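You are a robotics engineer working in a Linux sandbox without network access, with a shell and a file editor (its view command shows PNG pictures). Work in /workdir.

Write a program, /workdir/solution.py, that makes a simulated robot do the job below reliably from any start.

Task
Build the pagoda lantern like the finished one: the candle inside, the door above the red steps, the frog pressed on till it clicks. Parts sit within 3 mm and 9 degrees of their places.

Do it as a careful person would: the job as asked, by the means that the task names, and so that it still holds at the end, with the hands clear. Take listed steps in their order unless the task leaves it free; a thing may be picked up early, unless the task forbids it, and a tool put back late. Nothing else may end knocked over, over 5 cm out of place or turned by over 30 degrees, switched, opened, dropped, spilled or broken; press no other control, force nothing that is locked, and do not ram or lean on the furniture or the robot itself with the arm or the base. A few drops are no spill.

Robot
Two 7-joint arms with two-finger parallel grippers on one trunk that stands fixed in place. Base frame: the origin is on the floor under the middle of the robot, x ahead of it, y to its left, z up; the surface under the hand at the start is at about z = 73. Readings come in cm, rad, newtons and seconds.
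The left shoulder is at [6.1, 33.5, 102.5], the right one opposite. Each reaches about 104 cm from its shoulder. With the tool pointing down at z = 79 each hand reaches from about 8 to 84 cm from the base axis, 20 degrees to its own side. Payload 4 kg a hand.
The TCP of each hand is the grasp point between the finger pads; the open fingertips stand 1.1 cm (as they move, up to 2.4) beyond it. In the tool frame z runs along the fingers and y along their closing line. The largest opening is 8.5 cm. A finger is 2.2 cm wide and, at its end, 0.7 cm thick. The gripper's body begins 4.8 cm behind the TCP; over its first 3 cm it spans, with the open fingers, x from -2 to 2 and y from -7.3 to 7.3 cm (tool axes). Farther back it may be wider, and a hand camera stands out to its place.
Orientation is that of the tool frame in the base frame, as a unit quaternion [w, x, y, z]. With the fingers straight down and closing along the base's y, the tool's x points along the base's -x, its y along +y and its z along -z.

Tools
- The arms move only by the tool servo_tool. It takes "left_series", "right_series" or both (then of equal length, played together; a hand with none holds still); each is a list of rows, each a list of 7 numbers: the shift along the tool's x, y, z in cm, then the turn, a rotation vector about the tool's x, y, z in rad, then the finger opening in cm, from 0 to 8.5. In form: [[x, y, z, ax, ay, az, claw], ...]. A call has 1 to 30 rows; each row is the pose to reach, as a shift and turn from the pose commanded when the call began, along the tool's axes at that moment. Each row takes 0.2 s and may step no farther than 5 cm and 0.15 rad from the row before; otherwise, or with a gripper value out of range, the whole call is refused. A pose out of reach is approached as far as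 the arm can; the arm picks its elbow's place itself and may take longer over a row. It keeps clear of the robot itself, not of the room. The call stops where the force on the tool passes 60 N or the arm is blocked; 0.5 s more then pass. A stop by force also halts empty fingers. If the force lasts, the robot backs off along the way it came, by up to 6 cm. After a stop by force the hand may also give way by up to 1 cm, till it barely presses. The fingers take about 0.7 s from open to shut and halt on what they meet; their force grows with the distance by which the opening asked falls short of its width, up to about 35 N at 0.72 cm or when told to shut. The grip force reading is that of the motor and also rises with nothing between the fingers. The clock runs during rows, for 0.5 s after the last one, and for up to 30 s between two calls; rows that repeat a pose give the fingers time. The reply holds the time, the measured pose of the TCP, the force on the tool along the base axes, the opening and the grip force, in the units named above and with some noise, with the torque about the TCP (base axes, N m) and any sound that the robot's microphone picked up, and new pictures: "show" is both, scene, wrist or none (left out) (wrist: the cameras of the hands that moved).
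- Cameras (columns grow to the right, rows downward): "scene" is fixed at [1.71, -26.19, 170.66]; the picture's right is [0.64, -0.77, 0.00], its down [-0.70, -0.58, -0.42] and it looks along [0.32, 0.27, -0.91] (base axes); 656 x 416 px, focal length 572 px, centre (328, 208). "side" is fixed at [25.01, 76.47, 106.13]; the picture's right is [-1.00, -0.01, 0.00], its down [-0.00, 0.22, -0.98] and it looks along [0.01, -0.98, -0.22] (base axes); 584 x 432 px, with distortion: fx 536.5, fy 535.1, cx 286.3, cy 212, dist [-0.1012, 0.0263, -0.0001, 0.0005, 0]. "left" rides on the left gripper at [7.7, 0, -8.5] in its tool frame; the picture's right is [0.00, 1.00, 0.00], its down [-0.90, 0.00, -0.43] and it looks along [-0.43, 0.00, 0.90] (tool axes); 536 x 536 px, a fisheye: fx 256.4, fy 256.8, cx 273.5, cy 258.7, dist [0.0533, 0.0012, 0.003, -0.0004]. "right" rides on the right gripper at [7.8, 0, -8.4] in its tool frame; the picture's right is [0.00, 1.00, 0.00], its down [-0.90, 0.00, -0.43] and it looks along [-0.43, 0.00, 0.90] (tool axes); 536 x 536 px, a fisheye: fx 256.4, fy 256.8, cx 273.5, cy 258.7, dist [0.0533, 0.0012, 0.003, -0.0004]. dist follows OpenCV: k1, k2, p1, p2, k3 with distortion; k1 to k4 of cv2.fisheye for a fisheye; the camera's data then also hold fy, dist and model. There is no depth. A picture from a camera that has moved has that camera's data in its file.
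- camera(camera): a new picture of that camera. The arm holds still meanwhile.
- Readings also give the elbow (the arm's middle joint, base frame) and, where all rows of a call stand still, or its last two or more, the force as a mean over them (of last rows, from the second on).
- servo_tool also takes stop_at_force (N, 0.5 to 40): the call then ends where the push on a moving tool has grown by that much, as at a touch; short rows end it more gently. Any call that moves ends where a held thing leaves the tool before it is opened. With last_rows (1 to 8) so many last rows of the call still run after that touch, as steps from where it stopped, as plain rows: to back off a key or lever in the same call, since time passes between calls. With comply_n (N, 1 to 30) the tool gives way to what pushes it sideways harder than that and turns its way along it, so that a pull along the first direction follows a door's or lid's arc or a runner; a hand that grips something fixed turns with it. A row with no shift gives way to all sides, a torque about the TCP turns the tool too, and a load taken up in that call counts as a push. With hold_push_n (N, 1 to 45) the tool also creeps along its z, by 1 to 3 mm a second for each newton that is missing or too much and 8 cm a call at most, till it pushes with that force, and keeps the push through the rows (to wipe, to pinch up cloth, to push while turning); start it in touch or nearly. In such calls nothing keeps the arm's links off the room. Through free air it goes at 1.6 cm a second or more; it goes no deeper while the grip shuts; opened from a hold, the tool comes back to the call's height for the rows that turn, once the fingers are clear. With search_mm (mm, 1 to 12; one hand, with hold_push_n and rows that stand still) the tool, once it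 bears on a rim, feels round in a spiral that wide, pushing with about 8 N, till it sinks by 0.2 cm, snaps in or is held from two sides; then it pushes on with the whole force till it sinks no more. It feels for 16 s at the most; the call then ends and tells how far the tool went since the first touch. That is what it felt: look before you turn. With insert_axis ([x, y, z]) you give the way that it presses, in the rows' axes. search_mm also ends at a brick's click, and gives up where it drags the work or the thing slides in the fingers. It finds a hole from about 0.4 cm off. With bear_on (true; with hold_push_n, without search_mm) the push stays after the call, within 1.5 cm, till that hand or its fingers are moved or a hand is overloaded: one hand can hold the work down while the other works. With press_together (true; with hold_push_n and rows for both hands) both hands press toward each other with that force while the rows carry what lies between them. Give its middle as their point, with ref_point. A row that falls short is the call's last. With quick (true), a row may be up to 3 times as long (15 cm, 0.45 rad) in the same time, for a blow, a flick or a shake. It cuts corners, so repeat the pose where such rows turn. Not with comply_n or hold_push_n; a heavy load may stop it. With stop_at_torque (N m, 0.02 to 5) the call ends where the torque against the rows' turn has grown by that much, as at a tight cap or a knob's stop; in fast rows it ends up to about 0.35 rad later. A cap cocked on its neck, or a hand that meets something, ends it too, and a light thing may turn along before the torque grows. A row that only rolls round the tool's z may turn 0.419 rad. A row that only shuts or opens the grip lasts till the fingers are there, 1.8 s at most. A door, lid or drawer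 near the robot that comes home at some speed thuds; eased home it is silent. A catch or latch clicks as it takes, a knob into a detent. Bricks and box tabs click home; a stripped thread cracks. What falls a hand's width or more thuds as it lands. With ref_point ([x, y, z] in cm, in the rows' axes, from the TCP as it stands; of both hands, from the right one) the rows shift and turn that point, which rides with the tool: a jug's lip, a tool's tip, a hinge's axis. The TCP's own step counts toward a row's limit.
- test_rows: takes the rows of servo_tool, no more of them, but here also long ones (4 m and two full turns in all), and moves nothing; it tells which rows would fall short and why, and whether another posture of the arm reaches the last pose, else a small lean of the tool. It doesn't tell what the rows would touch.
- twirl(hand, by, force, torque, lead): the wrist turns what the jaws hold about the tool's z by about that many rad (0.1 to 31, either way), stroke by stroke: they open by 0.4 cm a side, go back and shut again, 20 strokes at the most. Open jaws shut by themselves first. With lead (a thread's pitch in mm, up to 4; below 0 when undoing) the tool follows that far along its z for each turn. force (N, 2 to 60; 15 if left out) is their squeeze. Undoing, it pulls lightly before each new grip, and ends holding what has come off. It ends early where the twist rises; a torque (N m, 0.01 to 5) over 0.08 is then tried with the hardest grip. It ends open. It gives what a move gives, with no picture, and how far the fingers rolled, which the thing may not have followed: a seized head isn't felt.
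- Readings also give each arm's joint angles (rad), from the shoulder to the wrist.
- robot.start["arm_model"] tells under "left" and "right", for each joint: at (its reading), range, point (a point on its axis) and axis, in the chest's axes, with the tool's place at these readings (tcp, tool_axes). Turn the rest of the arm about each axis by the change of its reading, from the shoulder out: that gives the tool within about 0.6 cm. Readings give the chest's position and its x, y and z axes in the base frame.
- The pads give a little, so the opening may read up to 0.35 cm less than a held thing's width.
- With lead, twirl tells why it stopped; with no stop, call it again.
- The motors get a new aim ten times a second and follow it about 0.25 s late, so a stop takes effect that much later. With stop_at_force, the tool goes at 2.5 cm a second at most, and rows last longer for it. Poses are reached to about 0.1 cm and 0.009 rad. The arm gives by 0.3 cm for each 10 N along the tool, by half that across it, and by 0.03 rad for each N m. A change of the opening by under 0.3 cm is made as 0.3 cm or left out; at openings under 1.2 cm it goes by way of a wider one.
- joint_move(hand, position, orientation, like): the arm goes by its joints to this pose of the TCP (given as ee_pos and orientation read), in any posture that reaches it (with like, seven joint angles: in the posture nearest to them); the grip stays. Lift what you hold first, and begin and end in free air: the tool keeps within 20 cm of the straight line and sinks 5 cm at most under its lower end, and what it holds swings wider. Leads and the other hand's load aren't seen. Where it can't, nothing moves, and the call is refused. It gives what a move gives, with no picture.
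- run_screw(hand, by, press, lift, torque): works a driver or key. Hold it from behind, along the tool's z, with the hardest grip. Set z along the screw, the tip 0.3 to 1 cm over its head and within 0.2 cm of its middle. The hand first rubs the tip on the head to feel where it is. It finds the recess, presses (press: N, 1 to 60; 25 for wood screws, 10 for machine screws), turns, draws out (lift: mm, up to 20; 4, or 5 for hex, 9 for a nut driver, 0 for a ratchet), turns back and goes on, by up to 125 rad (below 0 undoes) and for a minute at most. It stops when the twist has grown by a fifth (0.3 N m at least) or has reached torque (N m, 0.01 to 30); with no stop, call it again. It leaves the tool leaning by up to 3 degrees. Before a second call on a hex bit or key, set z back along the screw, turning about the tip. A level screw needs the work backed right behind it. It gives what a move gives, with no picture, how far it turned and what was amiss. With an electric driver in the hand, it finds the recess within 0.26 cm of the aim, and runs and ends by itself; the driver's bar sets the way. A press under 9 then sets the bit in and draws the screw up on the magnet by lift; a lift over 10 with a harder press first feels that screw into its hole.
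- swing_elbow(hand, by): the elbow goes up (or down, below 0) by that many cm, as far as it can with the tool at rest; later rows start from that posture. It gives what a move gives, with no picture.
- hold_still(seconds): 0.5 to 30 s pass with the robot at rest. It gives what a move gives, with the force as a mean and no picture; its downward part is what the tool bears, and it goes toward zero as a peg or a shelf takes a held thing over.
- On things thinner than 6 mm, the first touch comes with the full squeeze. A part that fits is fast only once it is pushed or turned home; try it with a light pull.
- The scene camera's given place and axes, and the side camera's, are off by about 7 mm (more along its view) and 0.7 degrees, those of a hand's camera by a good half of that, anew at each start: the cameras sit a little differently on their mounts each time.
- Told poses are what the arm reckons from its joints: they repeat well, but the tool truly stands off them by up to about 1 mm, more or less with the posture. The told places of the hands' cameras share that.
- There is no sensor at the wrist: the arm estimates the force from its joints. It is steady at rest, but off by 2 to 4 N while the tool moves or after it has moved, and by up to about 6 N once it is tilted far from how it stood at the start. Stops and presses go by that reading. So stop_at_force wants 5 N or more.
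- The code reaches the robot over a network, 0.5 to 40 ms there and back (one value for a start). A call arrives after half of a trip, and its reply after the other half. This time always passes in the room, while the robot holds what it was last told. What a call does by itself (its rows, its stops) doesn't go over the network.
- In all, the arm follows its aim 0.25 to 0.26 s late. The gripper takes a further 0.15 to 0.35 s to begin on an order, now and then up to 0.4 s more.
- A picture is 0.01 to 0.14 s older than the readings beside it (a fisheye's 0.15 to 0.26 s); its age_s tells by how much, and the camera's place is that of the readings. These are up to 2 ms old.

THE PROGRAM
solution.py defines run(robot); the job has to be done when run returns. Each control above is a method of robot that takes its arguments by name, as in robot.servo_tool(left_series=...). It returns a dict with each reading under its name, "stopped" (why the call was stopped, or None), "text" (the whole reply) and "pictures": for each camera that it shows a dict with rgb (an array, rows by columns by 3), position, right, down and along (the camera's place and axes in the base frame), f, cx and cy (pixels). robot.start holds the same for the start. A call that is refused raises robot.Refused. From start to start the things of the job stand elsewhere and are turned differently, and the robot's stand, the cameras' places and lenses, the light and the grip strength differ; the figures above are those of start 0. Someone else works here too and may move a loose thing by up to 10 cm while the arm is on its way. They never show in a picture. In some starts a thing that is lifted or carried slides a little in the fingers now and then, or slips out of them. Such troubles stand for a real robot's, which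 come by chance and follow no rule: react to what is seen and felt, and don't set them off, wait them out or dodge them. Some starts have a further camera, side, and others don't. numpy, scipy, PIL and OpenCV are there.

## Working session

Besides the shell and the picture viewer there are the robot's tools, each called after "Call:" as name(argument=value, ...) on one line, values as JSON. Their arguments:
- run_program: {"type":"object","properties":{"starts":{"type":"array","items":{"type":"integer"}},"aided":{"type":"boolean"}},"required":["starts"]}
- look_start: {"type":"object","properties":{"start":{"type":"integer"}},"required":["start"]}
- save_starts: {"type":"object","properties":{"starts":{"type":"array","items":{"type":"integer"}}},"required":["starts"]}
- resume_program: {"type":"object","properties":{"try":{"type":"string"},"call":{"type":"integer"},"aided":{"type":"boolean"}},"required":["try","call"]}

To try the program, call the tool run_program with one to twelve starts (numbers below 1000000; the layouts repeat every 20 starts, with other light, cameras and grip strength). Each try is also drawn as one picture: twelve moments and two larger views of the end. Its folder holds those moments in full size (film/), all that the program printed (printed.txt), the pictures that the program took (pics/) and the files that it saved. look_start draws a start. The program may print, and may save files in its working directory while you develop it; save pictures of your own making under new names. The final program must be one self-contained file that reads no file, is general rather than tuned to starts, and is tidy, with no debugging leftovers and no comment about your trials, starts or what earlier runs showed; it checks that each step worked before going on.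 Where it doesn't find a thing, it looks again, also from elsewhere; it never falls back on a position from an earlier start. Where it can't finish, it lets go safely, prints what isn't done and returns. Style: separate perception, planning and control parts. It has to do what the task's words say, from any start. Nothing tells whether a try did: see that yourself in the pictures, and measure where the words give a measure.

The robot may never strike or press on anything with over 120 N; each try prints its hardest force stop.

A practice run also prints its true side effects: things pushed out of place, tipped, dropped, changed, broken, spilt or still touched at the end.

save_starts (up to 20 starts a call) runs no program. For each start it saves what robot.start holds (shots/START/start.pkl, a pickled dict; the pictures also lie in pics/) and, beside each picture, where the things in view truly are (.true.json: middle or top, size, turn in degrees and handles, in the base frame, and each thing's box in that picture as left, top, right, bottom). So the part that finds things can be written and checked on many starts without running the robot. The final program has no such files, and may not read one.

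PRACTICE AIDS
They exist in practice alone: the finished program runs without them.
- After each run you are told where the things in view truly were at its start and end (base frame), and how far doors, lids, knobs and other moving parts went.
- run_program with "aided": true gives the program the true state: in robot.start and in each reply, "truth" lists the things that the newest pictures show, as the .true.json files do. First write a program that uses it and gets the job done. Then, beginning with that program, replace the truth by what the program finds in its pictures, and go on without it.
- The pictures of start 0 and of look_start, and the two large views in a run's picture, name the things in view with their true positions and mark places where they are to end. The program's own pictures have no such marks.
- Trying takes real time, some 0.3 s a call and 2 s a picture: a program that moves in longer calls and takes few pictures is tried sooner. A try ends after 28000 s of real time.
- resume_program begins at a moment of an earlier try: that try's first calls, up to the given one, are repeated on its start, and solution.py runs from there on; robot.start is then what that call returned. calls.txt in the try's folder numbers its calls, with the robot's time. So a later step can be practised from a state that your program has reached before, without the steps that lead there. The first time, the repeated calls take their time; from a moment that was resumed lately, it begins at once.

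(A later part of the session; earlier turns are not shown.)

```bash
cd /workdir; cat src/a_shapes.py src/b_camera.py
```

```text
"""Builds the pagoda lantern from its loose parts, guided by the two hand cameras.

Lengths are in cm, angles in rad. A pose is a 4 x 4 matrix. A part's own frame has its origin
under the middle of its foot, z up and x toward its front (steps, door, the frog's head).
"""
import itertools
from dataclasses import dataclass
from functools import cache, cached_property, partial

import cv2
import numpy as np
from scipy import ndimage
from scipy.optimize import least_squares
from scipy.spatial import ConvexHull
from scipy.spatial.transform import Rotation

TABLE = 73.0
UP = np.array([0.0, 0.0, 1.0])
QUARTER = np.pi / 2
WOOD, STONE, WHITE, RED, TAN, SAGE, JADE, MOSS, LIME, DARK, BAMBOO, CLOTH = range(12)


# ---------------------------------------------------------------------------------- geometry

def turn(vector):
    return Rotation.from_rotvec(vector).as_matrix()


def turn_vector(matrix):
    return Rotation.from_matrix(matrix[..., :3, :3]).as_rotvec()


def pose(position=(0, 0, 0), rotation=np.eye(3)):
    matrix = np.eye(4)
    matrix[:3, :3], matrix[:3, 3] = rotation, position
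    return matrix


def squared(matrix):
    """The nearest proper pose."""
    return pose(matrix[:3, 3], Rotation.from_matrix(matrix[:3, :3]).as_matrix())


def upright(position, yaw):
    return pose(position, turn(UP * yaw))


def shifted(matrix, shift):
    return pose(matrix[:3, 3] + shift, matrix[:3, :3])


def apply(matrix, points):
    return points @ matrix[:3, :3].T + matrix[:3, 3]


def yaw_of(matrix):
    return np.arctan2(matrix[1, 0] - matrix[0, 1], matrix[0, 0] + matrix[1, 1])


def tilt_of(matrix):
    return np.arccos(np.clip(matrix[2, 2], -1, 1))


def stands(place):
    """Whether a part in this pose stands upright on the table."""
    return tilt_of(place) < 0.03 and place[2, 3] < TABLE + 0.2


def wrap(angle, period=2 * np.pi):
    return (angle + period / 2) % period - period / 2


def unit(vectors):
    return vectors / (np.linalg.norm(vectors, axis=-1, keepdims=True) + 1e-12)


def ring(z, half, corner):
    """Outline of a square with round corners; a circle where corner equals half."""
    angles = np.linspace(0, QUARTER, 7 if corner > 1 else 3 if corner > 0.1 else 1)
    arc = np.column_stack([half - corner + corner * np.cos(angles),
                           half - corner + corner * np.sin(angles), np.full(len(angles), z)])
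    return np.vstack([arc @ turn(UP * k * QUARTER).T for k in range(4)])


def block(bottom, top, half, corner=0.0, bevel=0.0, foot=0.0):
    """A square block with round corners, bevelled at its top and at its foot."""
    levels = (bottom, 0.7 * foot), (bottom + foot, 0), (top - bevel, 0), (top - 0.3 * bevel, 0.3 * bevel), (top, bevel)
    return np.vstack([ring(z, half - inset, max(corner - inset, 0)) for z, inset in levels])


def box(xs, ys, zs):
    return np.array(list(itertools.product(xs, ys, zs)), float)


def blob(centre, radii, pitch=0.0):
    around, along = np.meshgrid(np.arange(8) * np.pi / 4, np.linspace(-1.2, 1.2, 5))
    ball = np.stack([np.cos(around) * np.cos(along), np.sin(around) * np.cos(along), np.sin(along)], -1)
    return (ball.reshape(-1, 3) * radii) @ turn([0, -pitch, 0]).T + centre


def eaves(half, corner, hem, lift, lip, neck, height):
    """Convex pieces of a square roof whose corners curl up."""
    angles = np.array([np.pi / 8, np.pi / 4])
    edge = np.vstack([np.column_stack([np.full(4, half), np.linspace(0, half - corner, 4)]),
                      half - corner + corner * np.column_stack([np.cos(angles), np.sin(angles)])])
    cuts = []
    for point in edge:
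        rise, out = hem + lift * (point[1] / edge[-1, 1]) ** 2.5, point / point.max()
        cuts.append([[*(point - inset * lip * out), rise + up * lip]
                     for inset, up in ((0.5, 0), (0.15, 0.15), (0, 0.5), (0.15, 0.85), (0.5, 1))]
                    + [[*(neck * out), 0], [*(neck * out), 0.9 * height]])
    cuts = np.array(cuts)
    mirrored = cuts[:, :, [1, 0, 2]]
    pieces = [np.vstack([*cuts[:2], *cuts[:2] * [1, -1, 1]]), np.vstack(cuts[1:3]),
              np.vstack(mirrored[1:3]), np.vstack([*cuts[2:], *mirrored[2:]])]
    return [piece @ turn(UP * k * QUARTER).T for k in range(4) for piece in pieces]


class Shape:
    """A body made of convex pieces, each of one material."""

    def __init__(self, pieces, spacing=0.55):
        self.pieces = [(material, points[ConvexHull(points).vertices]) for material, points in pieces]
        self.materials = np.array([material for material, _ in pieces])
        self.corners = np.vstack([points for _, points in self.pieces])
        self.centre = (self.corners.min(0) + self.corners.max(0)) / 2
        self.radius = np.linalg.norm(self.corners - self.centre, axis=1).max()
        planes, edges, sides, owners, faces = [], [], [], [], []
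        for index, (_, points) in enumerate(self.pieces):
            hull = ConvexHull(points)
            normals = hull.equations[:, :3]
            planes.append(np.unique(hull.equations.round(4), axis=0))
            faces += [(points[face], normal, index) for face, normal in zip(hull.simplices, normals)]
            for face, corner in np.ndindex(hull.neighbors.shape):
                other = hull.neighbors[face, corner]
                if face < other and normals[face] @ normals[other] < 0.9999:
                    edges.append(points[np.delete(hull.simplices[face], corner)])
                    sides.append(normals[[face, other]])
                    owners.append(index)
        self.starts = np.cumsum([0] + [len(p) for p in planes[:-1]])
        self.planes = np.vstack(planes)
        self.edges, self.sides, self.owners = np.array(edges), np.array(sides), np.array(owners)
        self.faces, self.spacing = faces, spacing

    @cached_property
    def skin(self):
        """Evenly spread points of the outer surface, with their normals, materials and areas."""
        triangles, normals, owners = (np.array(column) for column in zip(*self.faces))
        areas = np.linalg.norm(np.cross(*(triangles[:, 1:] - triangles[:, :1]).transpose(1, 0, 2)), axis=1) / 2
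        count = int(12 * areas.sum() / self.spacing ** 2)
        chosen = np.searchsorted(np.cumsum(areas), (np.arange(count) + 0.5) * areas.sum() / count)
        points = np.einsum('ij,ijk->ik', np.random.default_rng(0).dirichlet([1, 1, 1], count), triangles[chosen])
        outside = self.depth(points + 0.03 * normals[chosen]) > 0
        points, chosen = points[outside], chosen[outside]
        keys = np.column_stack([np.floor(points / self.spacing), np.round(normals[chosen] * 0.8),
                                self.materials[owners[chosen]]])
        keys, group, sizes = np.unique(keys, axis=0, return_inverse=True, return_counts=True)
        sums = np.zeros((len(keys), 6))
        np.add.at(sums, group.ravel(), np.hstack([points, normals[chosen]]))
        normals, materials = unit(sums[:, 3:]), keys[:, -1].astype(int)
        materials[np.isin(materials, (SAGE, JADE)) & (normals[:, 2] < -0.8)] = STONE       # the roofs are bare beneath
        return sums[:, :3] / sizes[:, None], normals, materials, sizes * areas.sum() / count

    def resting(self, rotation, spot=(0, 0, 0)):
        """The pose in which the body, so turned, has its middle over a spot and its lowest point level with it."""
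        middle = rotation @ (self.centre * UP)
        return pose(spot - np.array([*middle[:2], (self.corners @ rotation[2]).min()]), rotation)

    def depth(self, points):
        """About how far points lie outside the body; below zero inside."""
        heights = points.astype(np.float32) @ self.planes[:, :3].T.astype(np.float32) + self.planes[:, 3].astype(np.float32)
        return np.maximum.reduceat(heights, self.starts, axis=1).min(1)

    def cast(self, origin, rays):
        """Distance along each ray to the body (inf for a miss) and the material met."""
        slopes = (rays @ self.planes[:, :3].T).astype(np.float32) + np.float32(1e-9)
        lengths = -(self.planes[:, :3] @ origin + self.planes[:, 3]).astype(np.float32) / slopes
        enter = np.maximum.reduceat(np.where(slopes < 0, lengths, -np.inf), self.starts, axis=1)
        leave = np.minimum.reduceat(np.where(slopes > 0, lengths, np.inf), self.starts, axis=1)
        enter[(enter > leave) | (enter < 0)] = np.inf
        return enter.min(1), self.materials[enter.argmin(1)]


# ---------------------------------------------------------------------------------- the parts

@dataclass(eq=False)
class Kind:
    """One kind of part: its shape, its seat in the lantern and where the fingers take it."""
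    name: str
    shape: Shape
    level: float            # height of its foot above the table in the finished lantern
    width: float            # across the faces that are gripped
    grip: float             # height of the fingertips above its foot
    symmetry: float         # turn that leaves it looking the same; 0 for any turn
    lying: tuple = ()       # tilts, in degrees, at which it comes to rest after a fall
    handles: tuple = ()     # heights above its foot and widths by which it is taken when it lies
    round: bool = False

    def rotations(self, tilts):
        """Its different rotations at these tilts, given in degrees, all leaning the same way."""
        headings = np.arange(4 if self.round and self.symmetry else 1) * QUARTER
        return [turn([0, np.radians(tilt), 0]) @ turn(UP * heading) for tilt in tilts for heading in headings]

    @property
    def outline_turn(self):
        """The turn that leaves its outline the same; 0 for any turn."""
        return 0.0 if self.round else QUARTER

    def nearest_turn(self, yaw):
        """Of the turns that leave it looking the same, the one nearest to yaw."""
        return yaw - wrap(yaw, self.symmetry) if self.symmetry else yaw


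def lantern_kinds():
    steps = np.vstack([box((3.9, 5.55), (-1.56, 1.56), (1.26, 1.55)), box((3.9, 4.15), (-1.56, 1.56), (2.6,))])
    plinth = [(STONE, block(0, 1.26, 5.46, 1.0, 0.2, 0.12)), (STONE, block(1.26, 2.6, 3.9, 0.7, 0.2)), (RED, steps),
              (STONE, block(2.6, 3.7, 1.2, 0.3, 0.2))]
    column = [(STONE, block(0, 4.43, 2.08, 0.39, 0.19, 0.12)), (STONE, block(4.4, 5.5, 0.9, 0.25, 0.2))]
    floor = [(STONE, np.vstack([ring(0, 2.05, 0.3), block(1.15, 2.26, 2.88, 0.54, 0.17)])), (TAN, block(2.26, 2.93, 2.04))]
    candle = [(RED, block(0, 2.32, 1.54, 1.54))]
    chamber = [(WHITE, block(0, 5.4, 2.69)), (TAN, block(5.4, 6.43, 1.01, 0.15, 0.1))]
    large_roof = ([(SAGE, piece) for piece in eaves(5.21, 0.93, 0.2, 0.82, 0.56, 2.0, 2.35)]
                  + [(SAGE, block(2.0, 3.5, 2.0, 0.3, 0.15)), (SAGE, block(3.5, 4.6, 0.75, 0.2, 0.15))])
    storey = [(WHITE, block(0, 3.04, 1.62, 0.35, 0.15, 0.17)), (WHITE, block(3.0, 4.1, 0.65, 0.15, 0.15))]
    small_roof = ([(JADE, piece) for piece in eaves(3.74, 0.8, 0.07, 0.69, 0.62, 1.4, 2.1)]
                  + [(JADE, block(1.8, 3.3, 1.4, 0.2, 0.1)), (TAN, blob((0, 0, 3.85), (0.36, 0.36, 0.38)))])
    frog = [(MOSS, block(0, 1.55, 1.71, 1.71, 0.59, 0.3)),
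            (LIME, blob((0.1, 0, 2.55), (1.45, 0.55, 0.55), 0.45)), (LIME, blob((-0.65, 0, 1.9), (0.7, 1.05, 0.55)))]
    return [Kind('plinth', Shape(plinth), 0.0, 7.8, 1.4, 2 * np.pi),
            Kind('column', Shape(column), 2.6, 4.2, 1.5, QUARTER, (90, 138), ((2.3, 4.2), (3.3, 4.2))),
            Kind('floor', Shape(floor), 7.0, 5.8, 0.4, QUARTER, (90, 180), ((1.6, 5.8),)),
            Kind('candle', Shape(candle, 0.4), 9.3, 3.1, 1.0, 0.0, (90,), ((1.16, 3.1),), round=True),
            Kind('chamber', Shape(chamber), 9.3, 5.4, 2.0, 2 * np.pi, (90,), ((2.7, 5.4), (3.9, 5.4))),
            Kind('large roof', Shape(large_roof), 14.7, 4.0, 2.45, QUARTER, (144,), ((3.3, 4.0),)),
            Kind('storey', Shape(storey, 0.4), 18.2, 3.2, 0.6, QUARTER, (90, 137), ((1.6, 3.2),)),
            Kind('small roof', Shape(small_roof), 21.2, 2.8, 2.15, QUARTER, (137,), ((3.1, 2.8), (0.4, 7.45))),
            Kind('frog', Shape(frog, 0.3), 24.5, 3.36, 0.3, 2 * np.pi, (105,), ((0.8, 3.36),), round=True)]


KINDS = PLINTH, COLUMN, FLOOR, CANDLE, CHAMBER, LARGE_ROOF, STOREY, SMALL_ROOF, FROG = lantern_kinds()


def fingertip(opening):
    """How far the fingertips stand beyond the TCP."""
    return np.sqrt(5.75 ** 2 - (opening / 2 - 0.55) ** 2) - 3.3


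def hand_pieces(opening):
    """Convex pieces of the gripper as its own camera sees it, in the tool frame."""
    tip, gap = fingertip(opening), opening / 2
    pieces = [np.vstack([box((-1.2, 1.2), (-3.6, 3.6), (-4.9,)), box((-3.5, 3.5), (-5, 5), (-9.5,))])]
    for side in (-1, 1):
        pieces += [np.vstack([box((-1.1, 1.1), (side * gap, side * (gap + 0.75)), (tip,)),
                              box((-1.2, 1.2), (side * gap, side * (gap + 1.5)), (tip - 3.9,))]),
                   np.vstack([box((-1.3, 1.3), (side * (gap + 0.1), side * (gap + 3.2)), (tip - 4.1,)),
                              box((-2, 2), (side * 0.5, side * (5.3 + 0.4 * gap)), (-7.5, -9.5))])]
    return pieces
# ---------------------------------------------------------------------------------- perception: cameras

# Each material against the table's wood, in log units: redness, blueness and brightness; their
# spreads; and how redness and blueness follow the brightness.
LOOKS = np.array([
    [0.00, 0.01, -0.02, 0.018, 0.028, 0.15, -0.07, 0.12],     # wood
    [-0.04, -0.07, 0.30, 0.020, 0.032, 0.26, -0.06, 0.08],    # stone
    [-0.19, 0.21, 0.65, 0.025, 0.035, 0.38, -0.05, 0.05],     # white
    [0.86, 0.11, -0.46, 0.200, 0.080, 0.45, -0.27, 0.10],     # red
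    [-0.10, -0.17, 0.50, 0.018, 0.055, 0.28, -0.06, 0.10],    # tan
    [-0.36, -0.04, 0.20, 0.030, 0.030, 0.25, 0.04, 0.15],     # sage
    [-0.54, -0.06, 0.05, 0.060, 0.045, 0.25, 0.08, 0.19],     # jade
    [-0.52, -0.42, -0.10, 0.110, 0.140, 0.35, 0.14, 0.30],    # moss
    [-0.41, -0.69, 0.43, 0.045, 0.130, 0.24, -0.02, 0.15],    # lime
    [-0.10, 0.12, -1.10, 0.100, 0.100, 0.40, 0.00, 0.00],     # dark
    [-0.06, -0.22, 0.63, 0.012, 0.025, 0.14, -0.06, 0.13],    # bamboo
    [-0.40, 0.55, 0.00, 0.120, 0.200, 0.45, 0.10, -0.20],     # blue cloth
], np.float32)


def camera_pose(picture):
    return squared(pose(picture['position'], np.column_stack([picture['right'], picture['down'], picture['along']])))


class View:
    """One picture of a hand camera, with the tool's pose and opening at that moment."""

    def __init__(self, picture, mount_error, tool, opening):
        self.picture, self.rgb, self.tool, self.opening = picture, picture['rgb'], tool, opening
        self.told = camera_pose(picture)
        self.focal = np.array([picture['f'], picture['fy']])
        self.middle = np.array([picture['cx'], picture['cy']])
        self.lens = np.array([*picture['dist'][:4][::-1], 1.0])
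        self.mount(mount_error)

    def mount(self, error):
        true = self.told @ pose(error[:3], turn(error[3:]))
        self.eye, self.axes = true[:3, 3], true[:3, :3]

    def remounted(self, error):
        return View(self.picture, error, self.tool, self.opening)

    def project(self, points):
        local = (points - self.eye) @ self.axes
        aside = np.hypot(local[..., 0], local[..., 1]) + 1e-9
        angle = np.arctan2(aside, local[..., 2])
        radius = angle * np.polyval(self.lens, np.minimum(angle, 1.5) ** 2)
        return local[..., :2] * (radius / aside)[..., None] * self.focal + self.middle

    def local_rays(self, pixels):
        plane = (pixels - self.middle) / self.focal
        radius = angle = np.linalg.norm(plane, axis=-1)
        for _ in range(6):
            angle = radius / np.polyval(self.lens, angle ** 2)
        return np.concatenate([unit(plane) * np.sin(angle)[..., None], np.cos(angle)[..., None]], -1)

    def on_table(self, pixels):
        rays = self.local_rays(pixels) @ self.axes.T
        return self.eye + rays * ((TABLE - self.eye[2]) / np.minimum(rays[..., 2], -0.05))[..., None]

    def pixels(self):
        return np.indices(self.rgb.shape[:2])[::-1].transpose(1, 2, 0).astype(float)

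    def cover(self, pieces, margin):
        """Mask of the pixels that these convex pieces (points in the base frame) may hide."""
        mask = np.zeros(self.rgb.shape[:2], np.uint8)
        for points in pieces:
            points = points[:: 1 + len(points) // 40]
            between = np.concatenate([(share * points[:, None] + (1 - share) * points).reshape(-1, 3) for share in (0.25, 0.5)])
            ahead = between[unit(between - self.eye) @ self.axes[:, 2] > 0.1]
            if len(ahead) > 2:
                outline = cv2.convexHull(self.project(ahead).astype(np.float32))
                cv2.fillConvexPoly(mask, np.round(outline).astype(np.int32), 1)
        return cv2.dilate(mask, cv2.getStructuringElement(cv2.MORPH_ELLIPSE, (2 * margin + 1,) * 2)) > 0

    @cached_property
    def clear(self):
        """Mask of the pixels that show the room: inside the lens's circle and not behind the gripper."""
        inside = np.linalg.norm(self.pixels() - self.middle, axis=-1) < 1.05 * self.focal[0]
        inside[[0, -1]] = inside[:, [0, -1]] = False
        return inside & ~self.cover([apply(self.tool, piece) for piece in hand_pieces(self.opening)], 2)

    @cached_property
    def wood(self):
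        """The table's colour in this picture: the middle one of the smooth browns below the camera."""
        smooth = cv2.GaussianBlur(self.rgb.astype(np.float32), (0, 0), 1.5) + 6
        red, green, blue = np.log(smooth).transpose(2, 0, 1)
        near = np.linalg.norm((self.on_table(self.pixels()) - self.eye)[..., :2], axis=-1) < 45
        brown = (red - green > 0.1) & (red - green < 0.35) & (green - blue > 0.08) & (green - blue < 0.33)
        chosen = self.clear & near & brown & (np.abs(green - cv2.blur(green, (9, 9))) < 0.03)
        return np.median(smooth[chosen if chosen.sum() > 500 else self.clear], axis=0)

    @cached_property
    def tint(self):
        """The picture in units of the wood's colour."""
        return (cv2.GaussianBlur(self.rgb.astype(np.float32), (0, 0), 0.8) + 6) / self.wood

    @cached_property
    def chances(self):
        """For each material, the chance that a pixel shows it."""
        red, green, blue = np.log(self.tint).transpose(2, 0, 1)
        likely = []
        for redness, blueness, brightness, *spreads, red_slope, blue_slope in LOOKS:
            lit = green - brightness
            gaps = red - green - redness - red_slope * lit, blue - green - blueness - blue_slope * lit, lit
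            likely.append((1 + sum((gap / spread) ** 2 for gap, spread in zip(gaps, spreads)) / 6) ** -4.5 / np.prod(spreads))
        likely = np.array(likely)
        return likely / likely.sum(0)

    @cached_property
    def pattern(self):
        """The fine detail of the picture's brightness, redness and blueness, which hardly depends on the light."""
        red, green, blue = np.log(self.tint).transpose(2, 0, 1)
        shades = np.dstack([0.4 * green, red - green, blue - green]).astype(np.float32)
        return np.tanh(10 * (cv2.GaussianBlur(shades, (0, 0), 0.8) - cv2.GaussianBlur(shades, (0, 0), 5)))

    def sample(self, image, pixels):
        """Values of an image of this view at pixels (rows, columns, 2); zero outside the picture."""
        return cv2.remap(image, pixels.astype(np.float32), None, cv2.INTER_LINEAR)


def grid(xs, ys, z):
    x, y = np.meshgrid(xs, ys, indexing='ij')
    return np.dstack([x, y, np.full(x.shape, z)])


def landmarks(view, spot):
    """SIFT features round a spot of the table: their places on it, their rays and their descriptors."""
    span = np.arange(-16, 16, 0.06)
    places = grid(spot[0] + span, spot[1] + span, TABLE + 1)
    pixels = view.project(places).astype(np.float32)
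    flat = cv2.remap(cv2.cvtColor(view.rgb, cv2.COLOR_RGB2GRAY), pixels, None, cv2.INTER_CUBIC)
    flat = np.clip(flat * (100 / view.wood[1]), 0, 255).astype(np.uint8)
    usable = view.sample(cv2.erode(view.clear.astype(np.uint8), np.ones((21, 21))), pixels)
    sift = cv2.SIFT_create(1500, contrastThreshold=0.012, enable_precise_upscale=True)
    points, descriptors = sift.detectAndCompute(flat, usable)
    if len(points) < 2:
        return None
    at = np.float32([point.pt for point in points])[:, None]
    return at[:, 0] * 0.06, view.local_rays(view.sample(pixels, at)[:, 0]), descriptors


def calibrate(views, spot):
    """The mount error that makes the views agree on what they share, and how many matches bear it out."""
    marked = [(view, marks) for view in views if (marks := landmarks(view, spot))]
    pairs = []
    for (first, a), (second, b) in itertools.combinations(marked, 2):
        matches = [(best.queryIdx, best.trainIdx) for best, rival in cv2.BFMatcher().knnMatch(a[2], b[2], k=2)
                   if best.distance < 0.75 * rival.distance]
        if matches and np.linalg.norm(first.eye - second.eye) > 2:
            i, j = np.array(matches).T
            near = np.linalg.norm(a[0][i] - b[0][j], axis=1) < 3.5
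            pairs.append((first, second, a[1][i[near]], b[1][j[near]]))

    def misfit(error):
        for view in views:
            view.mount(error)
        gaps = [0.3 * error / np.repeat([0.4, 0.007], 3)]
        for first, second, a, b in pairs:
            a, b, base = a @ first.axes.T, b @ second.axes.T, second.eye - first.eye
            spread = np.sqrt((np.cross(base, a) ** 2 + np.cross(base, b) ** 2).sum(1) / 2)
            gaps.append(np.cross(a, b) @ base / spread * first.focal[0] * np.sqrt(40 / max(len(a), 40)))
        return np.concatenate(gaps)

    error = np.zeros(6)
    for scale in (3, 0.5):
        error = least_squares(misfit, error, loss='cauchy', f_scale=scale, x_scale=np.repeat([1, 0.02], 3)).x
    return error, int((np.abs(misfit(error)[6:]) < 0.6).sum())
```

```bash
cd /workdir; cat src/c_find.py
```

```text
# ---------------------------------------------------------------------------------- perception: finding things

@dataclass
class Table:
    """The table top's extent; the wall stands along its far edge."""
    low: np.ndarray
    high: np.ndarray

    def inset(self, points):
        """How far points lie inside the edge."""
        return np.minimum(points[..., :2] - self.low, self.high - points[..., :2]).min(-1)


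def flat_chances(views, places, materials):
    """The mean chance over the views that these places show one of the materials, and how many see them."""
    total, seen = 0, 0
    for view in views:
        pixels = view.project(places)
        total = total + view.sample(view.chances[materials].sum(0) * view.clear, pixels)
        seen = seen + view.sample(view.clear.astype(np.float32), pixels)
    return total / np.maximum(seen, 0.5), seen


def find_table(views):
    places = grid(np.arange(5, 100, 0.25), np.arange(-70, 70, 0.25), TABLE)
    wood = ndimage.binary_opening(flat_chances(views, places, [WOOD])[0] > 0.5, iterations=4)
    labels, count = ndimage.label(wood)
    if not count:
        return None
    top = places[labels == 1 + np.bincount(labels.ravel())[1:].argmax()][:, :2]
    return Table(np.percentile(top, 0.3, axis=0), np.percentile(top, 99.7, axis=0))


def material_kinship():
    """How much a pixel of the second material speaks for a surface of the first."""
    kinship = np.full((len(LOOKS),) * 2, -0.5, np.float32)
    kinship[:, WOOD], kinship[:, DARK] = -1, 0
    kinship[STONE, TAN] = kinship[TAN, STONE] = kinship[JADE, SAGE] = kinship[JADE, MOSS] = 0.2
    kinship[MOSS, LIME] = kinship[LIME, MOSS] = 0.5
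    np.fill_diagonal(kinship, 1)
    return kinship


KINSHIP = material_kinship()


class Evidence:
    """What some views say about where a shape is, leaving out the pixels that known things account for.

    Wary evidence doesn't take white for a part where the wall or the floor may show it.
    """

    def __init__(self, views, table, known=(), wary=False):
        self.views, self.table, self.wary = views, table, wary
        self.free, self.pieces = [view.clear.copy() for view in views], []
        for shape, place in known:
            self.claim(shape, place)

    def claim(self, shape, place):
        self.pieces += [(material, apply(place, points)) for material, points in shape.pieces]
        for view, free in zip(self.views, self.free):
            free &= ~view.cover([apply(place, points) for _, points in shape.pieces], 1)

    def reveal(self, shape):
        """Takes back in the pixels where the shape's colours show in front of known things of other colours."""
        own = [material for material in set(shape.materials) if material != TAN]
        alike = [points for material, points in self.pieces if material in own]
        for view, free in zip(self.views, self.free):
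            shown = ndimage.binary_opening(view.chances[own].sum(0) > 0.5, iterations=2)
            free |= ndimage.binary_dilation(shown, iterations=6) & view.clear & ~view.cover(alike, 1)

    @cached_property
    def votes(self):
        """For each view and material, how much each pixel speaks for it."""
        maps = [np.tensordot(KINSHIP, view.chances, 1) for view in self.views]
        for view, votes in zip(self.views, maps) if self.wary else ():
            room = self.table.inset(view.on_table(view.pixels())) < 0.7
            votes[WHITE][room] = np.minimum(votes[WHITE][room], 0)
        return maps

    def ask(self, index, points, materials):
        """The votes of one view for these materials at these points, and where it has a say."""
        pixels = np.rint(self.views[index].project(points)).astype(int)
        free = self.free[index]
        row, column = pixels[..., 1].clip(0, free.shape[0] - 1), pixels[..., 0].clip(0, free.shape[1] - 1)
        return self.votes[index][materials, row, column] * free[row, column], free[row, column]

    def support(self, shape, rotation, positions, budget=2000):
        """Area (cm2 a view) that agrees with the shape at each position, less the area that disagrees."""
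        stride = 1 + len(shape.skin[0]) // (2 * budget)
        points, normals, materials, areas = (column[::stride] for column in shape.skin)
        total = np.zeros(len(positions))
        for index, view in enumerate(self.views):
            facing = np.maximum(unit(view.eye - positions - rotation @ shape.centre) @ rotation @ normals.T, 0)
            shown = facing.max(0) > 0
            votes, _ = self.ask(index, positions[:, None] + points[shown] @ rotation.T, materials[shown])
            total += (votes * facing[:, shown]) @ areas[shown] * stride
        return total / len(self.views)

    def weigh(self, shape, place):
        """Areas (cm2 a view) of the shape's unhidden side: agreeing less disagreeing, open to view, and all of it."""
        points, normals, materials, areas = shape.skin
        sums = np.array([0, 1e-3, 1e-2])
        for index, view in enumerate(self.views):
            eye = apply(np.linalg.inv(place), view.eye)
            weights = np.maximum((unit(eye - points) * normals).sum(1), 0) * areas
            front = weights > 0
            weights[front] *= shape.cast(eye, unit(points[front] - eye))[0] > np.linalg.norm(points[front] - eye, axis=1) - 0.4
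            votes, free = self.ask(index, apply(place, points), materials)
            sums += weights @ votes, weights @ free, weights.sum()
        return sums / len(self.views)

    def agreement(self, shape, place):
        """From -1 to 1, how well the shape is borne out where it can be seen; and how much of it can be."""
        agreed, seen, whole = self.weigh(shape, place)
        return agreed / seen, seen / whole

    def climb(self, shape, place, step, swing):
        """Slides and turns the shape on the table to where it is best supported."""
        offsets = grid(np.arange(-2, 3), np.arange(-2, 3), 0).reshape(-1, 3)
        pivot = shape.centre * UP
        for budget in (100, 200, 400, 800):
            tries = []
            for yaw in (0, -swing, swing) if swing else (0,):
                rotation = turn(UP * yaw) @ place[:3, :3]
                positions = apply(place, pivot) - rotation @ pivot + step * offsets
                scores = self.support(shape, rotation, positions, budget)
                tries.append((scores.max(), pose(positions[scores.argmax()], rotation)))
            score, place = max(tries, key=lambda entry: entry[0])
            step, swing = step / 2, swing / 2
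        return score, place

    def search(self, shape, rest, symmetry, near=None, reach=np.inf):
        """The best supported place of a shape that rests on the table so rotated, anywhere or near a point."""
        step = np.clip(shape.radius / 3, 0.9, 2.0)
        centres = grid(*(np.arange(low + 1, high - 1, step) for low, high in zip(self.table.low, self.table.high)), TABLE).reshape(-1, 3)
        if near is not None:
            centres = centres[np.linalg.norm(centres[:, :2] - near[:2], axis=1) < reach]
        if not len(centres):
            return np.eye(4)
        turns = [shape.resting(turn(UP * yaw) @ rest) for yaw in np.arange(0, max(symmetry, 0.1) - 0.01, np.pi / 6)]
        rough = self.support(shape, turns[0][:3, :3], centres + turns[0][:3, 3], 40)
        results = []
        for _ in range(3):
            gaps = np.linalg.norm(centres - centres[rough.argmax()], axis=1)
            nearby = centres[gaps < 2.3 * step]
            scores = np.array([self.support(shape, each[:3, :3], nearby + each[:3, 3], 150) for each in turns])
            which, where = np.unravel_index(scores.argmax(), scores.shape)
            results.append(self.climb(shape, shifted(turns[which], nearby[where]), step / 2.5, 0.2 if symmetry else 0))
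            rough[gaps < 1.5 * shape.radius] = -np.inf
            if np.isinf(rough.max()):
                break
        return max(results, key=lambda entry: entry[0])[1]


# ---------------------------------------------------------------------------------- perception: exact poses

ON_TABLE = np.array([1, 1, 0, 0, 0, 0.2])
ANYHOW = np.array([1, 1, 1, 0.3, 0.3, 0.3])


def outline(shape, place, view):
    """Points of the shape's visible edges, in its own frame, with their outward directions and materials."""
    eye = apply(np.linalg.inv(place), view.eye)
    facing = np.einsum('ijk,ik->ij', shape.sides, unit(eye - shape.edges[:, 0]))
    rim = (facing[:, 0] > 0) != (facing[:, 1] > 0)
    lengths = np.linalg.norm(shape.edges[:, 1] - shape.edges[:, 0], axis=1) * rim
    spacing = 3 * np.linalg.norm(eye - shape.centre) / view.focal[0]
    along = np.arange(spacing / 2, lengths.sum(), spacing)
    edge = np.searchsorted(np.cumsum(lengths), along)
    start, run = shape.edges[edge, 0], shape.edges[edge, 1] - shape.edges[edge, 0]
    points = start + run * ((along - np.cumsum(lengths)[edge]) / lengths[edge] + 1)[:, None]
    outward = unit(np.cross(run, points - eye))
    outward *= np.sign((outward * shape.sides[edge].sum(1)).sum(1))[:, None]
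    materials = shape.materials[shape.owners[edge]]
    distance, beyond = shape.cast(eye, unit(points + 0.08 * outward - eye))
    behind = distance - np.linalg.norm(points - eye, axis=1)
    keep = (behind > -0.15) & ((beyond != materials) | np.isinf(behind)) & (materials != LIME)
    return points[keep], outward[keep], materials[keep]


def edge_offsets(view, free, pixels, normals, materials, reach):
    """How far along each normal the picture shows that material's edge, and how plainly (0 to 1)."""
    steps = np.arange(-reach - 4, reach + 4.01, 0.5)
    tangents = normals[:, ::-1] * [1, -1]
    strips = [pixels[:, None] + steps[:, None] * normals[:, None] + aside * tangents[:, None] for aside in (-3, -1.5, 0, 1.5, 3)]
    red, green, blue = np.mean([view.sample(view.tint, strip) for strip in strips], axis=0).transpose(2, 0, 1)
    change = ndimage.gaussian_filter1d(np.array([0.25 * green, red - green, blue - green]), 1.5, axis=2, order=1)
    own = np.zeros(green.shape)
    for material in np.unique(materials):
        kin = view.chances[KINSHIP[material] >= 0.5].sum(0)
        own[materials == material] = np.mean([view.sample(kin, strip[materials == material]) for strip in strips], axis=0)
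    drop = ndimage.correlate1d(own, np.r_[np.ones(6), np.zeros(5), -np.ones(6)] / 6, axis=1)
    strength = np.linalg.norm(change, axis=0)
    merit = strength * (0.1 + np.maximum(drop, 0)) * np.exp(-0.5 * (steps / reach) ** 2) * (np.abs(steps) <= reach)
    best, rows = merit.argmax(1).clip(2, len(steps) - 3), np.arange(len(pixels))
    best += strength[rows[:, None], best[:, None] + [-1, 0, 1]].argmax(1) - 1
    before, peak, after = (strength[rows, best + k] for k in (-1, 0, 1))
    offsets = steps[best] + 0.5 * np.clip(0.5 * (before - after) / np.minimum(before - 2 * peak + after, -1e-6), -1, 1)
    usable = view.sample(free.astype(np.float32), strips[2])[:, np.abs(steps) <= 2].min(1) > 0.5
    return offsets, usable * np.clip(peak / 0.02, 0, 1) * np.clip(0.15 + drop[rows, best], 0, 1)


def swayed(place, pivot, change):
    """A pose after three shifts and three turns in the axes of a pivot."""
    return pivot @ pose(change[:3], turn(change[3:])) @ np.linalg.inv(pivot) @ place


def fit(shape, place, evidence, slack, reaches=(7, 5, 3, 3), expected=None, pivot=None):
    """Moves the shape till its edges lie on those in the pictures. Returns the pose and how much plain edge fits.

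    slack tells how far it may be from the expected pose: three shifts and three turns about its middle or a pivot.
    """
    expected = place if expected is None else expected
    pivot = pose(apply(expected, shape.centre)) if pivot is None else pivot
    posed = partial(swayed, expected, pivot)
    start = np.linalg.inv(pivot) @ place @ np.linalg.inv(expected) @ pivot
    change, slack, merit = np.r_[start[:3, 3], turn_vector(start)], np.maximum(slack, 1e-4), 0.0
    for reach in reaches:
        rows = []
        for view, free in zip(evidence.views, evidence.free):
            place = posed(change)
            points, outward, materials = outline(shape, place, view)
            if len(points):
                pixels = view.project(apply(place, points))
                normals = unit(view.project(apply(place, points + 0.02 * outward)) - pixels)
                slopes = [((view.project(apply(posed(change + 1e-3 * axis), points)) - pixels) * normals).sum(1) * 1e3 for axis in np.eye(6)]
                rows.append(np.column_stack([*slopes, *edge_offsets(view, free, pixels, normals, materials, reach)]))
        if not rows:
            break
        rows = np.vstack(rows)
        slopes, offsets, plain, step = rows[:, :6], rows[:, 6], rows[:, 7], np.zeros(6)
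        for scale in (reach, reach / 2, reach / 3, reach / 3):
            weights = 0.15 * plain / (1 + ((offsets - slopes @ step) / scale) ** 2)
            step = np.linalg.solve(slopes.T * weights @ slopes + np.diag(slack ** -2.0), slopes.T * weights @ offsets - change / slack ** 2)
        change = change + step
        merit = plain @ np.exp(-(offsets - slopes @ step) ** 2 / 2)
    return posed(change), merit


def fit_on_table(kind, place, evidence, reaches=(7, 5, 3, 3)):
    """Like fit, for a part that keeps its height and its tilt."""
    return fit(kind.shape, place, evidence, ON_TABLE * [1, 1, 1, 1, 1, not (kind.round and stands(place))], reaches)[0]


def fit_freely(kind, middle, reach, evidence):
    """The pose of a part within reach of a point, however it may lie or lean: the best fit from many starts."""
    shape, cube = kind.shape, box(*[np.arange(-2, 3)] * 3)

    def placed(rotation, middles, budget):
        positions = middles - rotation @ shape.centre
        positions[:, 2] = np.maximum(positions[:, 2], shape.resting(rotation, UP * TABLE)[2, 3])
        scores = evidence.support(shape, rotation, positions, budget)
        return scores.max(), pose(positions[scores.argmax()], rotation)

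    def climbed(place, steps):
        for step in steps:
            score, place = placed(place[:3, :3], apply(place, shape.centre) + step * cube, 150)
        return score, place

    _, rough = placed(np.eye(3), middle + box(*[np.arange(-reach, reach + 0.1)] * 3), 60)
    fits = []
    for tilt in (0, 20, 50, *kind.lying):
        rotations = [turn(UP * yaw) @ rotation for rotation in kind.rotations([tilt])
                     for yaw in np.arange(0, 2 * np.pi if tilt % 180 else max(kind.outline_turn, 0.1), np.pi / 9)]
        starts = [climbed(pose(apply(rough, shape.centre) - rotation @ shape.centre, rotation), (0.7, 0.25)) for rotation in rotations]
        for _, place in sorted(starts, key=lambda entry: -entry[0])[:5]:
            place, _ = fit(shape, place, evidence, ANYHOW, (12, 9, 7, 5))
            place, merit = fit(shape, place, evidence, ANYHOW, (5, 3, 3))
            fits.append((merit * max(evidence.weigh(shape, place)[0], 0), place))
    place = max(fits, key=lambda entry: entry[0])[1]
    if tilt_of(place) < 0.1 and place[2, 3] < TABLE + 0.35:
        return fit_on_table(kind, upright([*place[:2, 3], TABLE], yaw_of(place)), evidence)
    return place


def face_wick(place, evidence):
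    """The candle's pose, turned over where the pale wick shows on its other end or is missing from this one."""
    ends = place, place @ pose(2 * CANDLE.shape.centre, turn([np.pi, 0, 0]))
    wick, wax = grid(*[np.arange(-0.4, 0.41, 0.05)] * 2, 2.4), ring(2.32, 0.9, 0.9)[None]
    votes = np.zeros(2)
    for view in evidence.views:
        for k, end in enumerate(ends):
            if unit(view.eye - apply(end, wick[0, 0])) @ end[:3, 2] > 0.25:
                green, plain = (view.sample(view.tint, view.project(apply(end, points)))[..., 1] for points in (wick, wax))
                votes[k] += 1.5 if green.max() > 1.4 * np.median(plain) else -1
    return ends[int(votes[1] > votes[0])]


def face_steps(place, evidence):
    """The plinth's pose, turned by quarters so that its front is where the red steps are."""
    turns = [place @ upright((0, 0, 0), k * QUARTER) for k in range(4)]
    red = [flat_chances(evidence.views, apply(each, grid([4.2, 4.6, 5.0], [-1, 0, 1], 2.0)), [RED])[0].mean() for each in turns]
    return turns[int(np.argmax(red))]


def face_door(place, evidence):
    """The chamber's pose, turned by quarters so that its front is the door; and by what margin that is so.

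    The door is dark over its whole width, a side has one small window, the back is plain.
    """
    def patch(ys, zs):
        return box((2.69,), ys, zs)[None]

    patches = patch((-1.8, -1.6, 1.6, 1.8), (3.0, 3.4, 3.8)), patch((-0.7, 0.7), (3.5, 3.65, 3.8)), patch((-0.3, 0, 0.3), (2.9, 3.1, 3.3))
    turns, costs = [place @ upright((0, 0, 0), k * QUARTER) for k in range(4)], np.zeros(4)
    for view, free in zip(evidence.views, evidence.free):
        for k, face in enumerate(turns):
            sight = view.eye - apply(face, np.array([2.69, 0, 3]))
            quality = np.clip((unit(sight) @ face[:3, 0] - 0.25) / 0.2, 0, 1) * min(1, 25 / np.linalg.norm(sight)) ** 2
            pixels = [view.project(apply(face, points)) for points in patches]
            if quality and all(view.sample(free.astype(np.float32), each).min() > 0.5 for each in pixels):
                wall, door, window = (np.log(view.sample(view.tint, each)[..., 1].mean()) for each in pixels)
                door, window = np.clip(abs(wall - door) / 0.4, 0, 1), np.clip(abs(wall - window) / 0.2, 0, 1)
                for front in range(4):
                    costs[front] += quality * (2 * (door - (k == front)) ** 2 + (window - ((k - front) % 4 != 2)) ** 2)
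    return turns[int(costs.argmin())], np.sort(costs)[1] - costs.min()


def face_frog(place, evidence):
    """The frog's pose, turned about its axis to fit its four pale feet and its bright green body."""
    feet = np.vstack([box(np.array([-0.15, 0, 0.15]) + x, np.array([-0.15, 0, 0.15]) + side * y, (1.5,))
                      for x, y in ((1.07, 0.9), (-0.12, 1.38)) for side in (-1, 1)])
    body = np.array([(1.15, 0, 3.05), (0.9, 0, 3.05), (0.5, 0, 3.0), (-0.5, 0, 2.5), (-1.1, 0, 2.0), (-0.7, 0.7, 2.1), (-0.7, -0.7, 2.1)])
    turns = [place @ upright((0, 0, 0), yaw) for yaw in np.arange(-np.pi, np.pi, 0.02)]
    scores = sum(flat_chances(evidence.views, np.array([apply(each, points) for each in turns]), materials)[0].mean(1)
                 for points, materials in ((feet, [WHITE, SAGE]), (body, [LIME])))
    return turns[int(ndimage.gaussian_filter1d(scores, 3, mode='nearest').argmax())]


@cache
def lantern(count):
    """The shape of the lantern's lowest parts, so many of them, when they sit in their places."""
    return Shape([(material, points + UP * kind.level) for kind in KINDS[:count] for material, points in kind.shape.pieces], 0.8)
```

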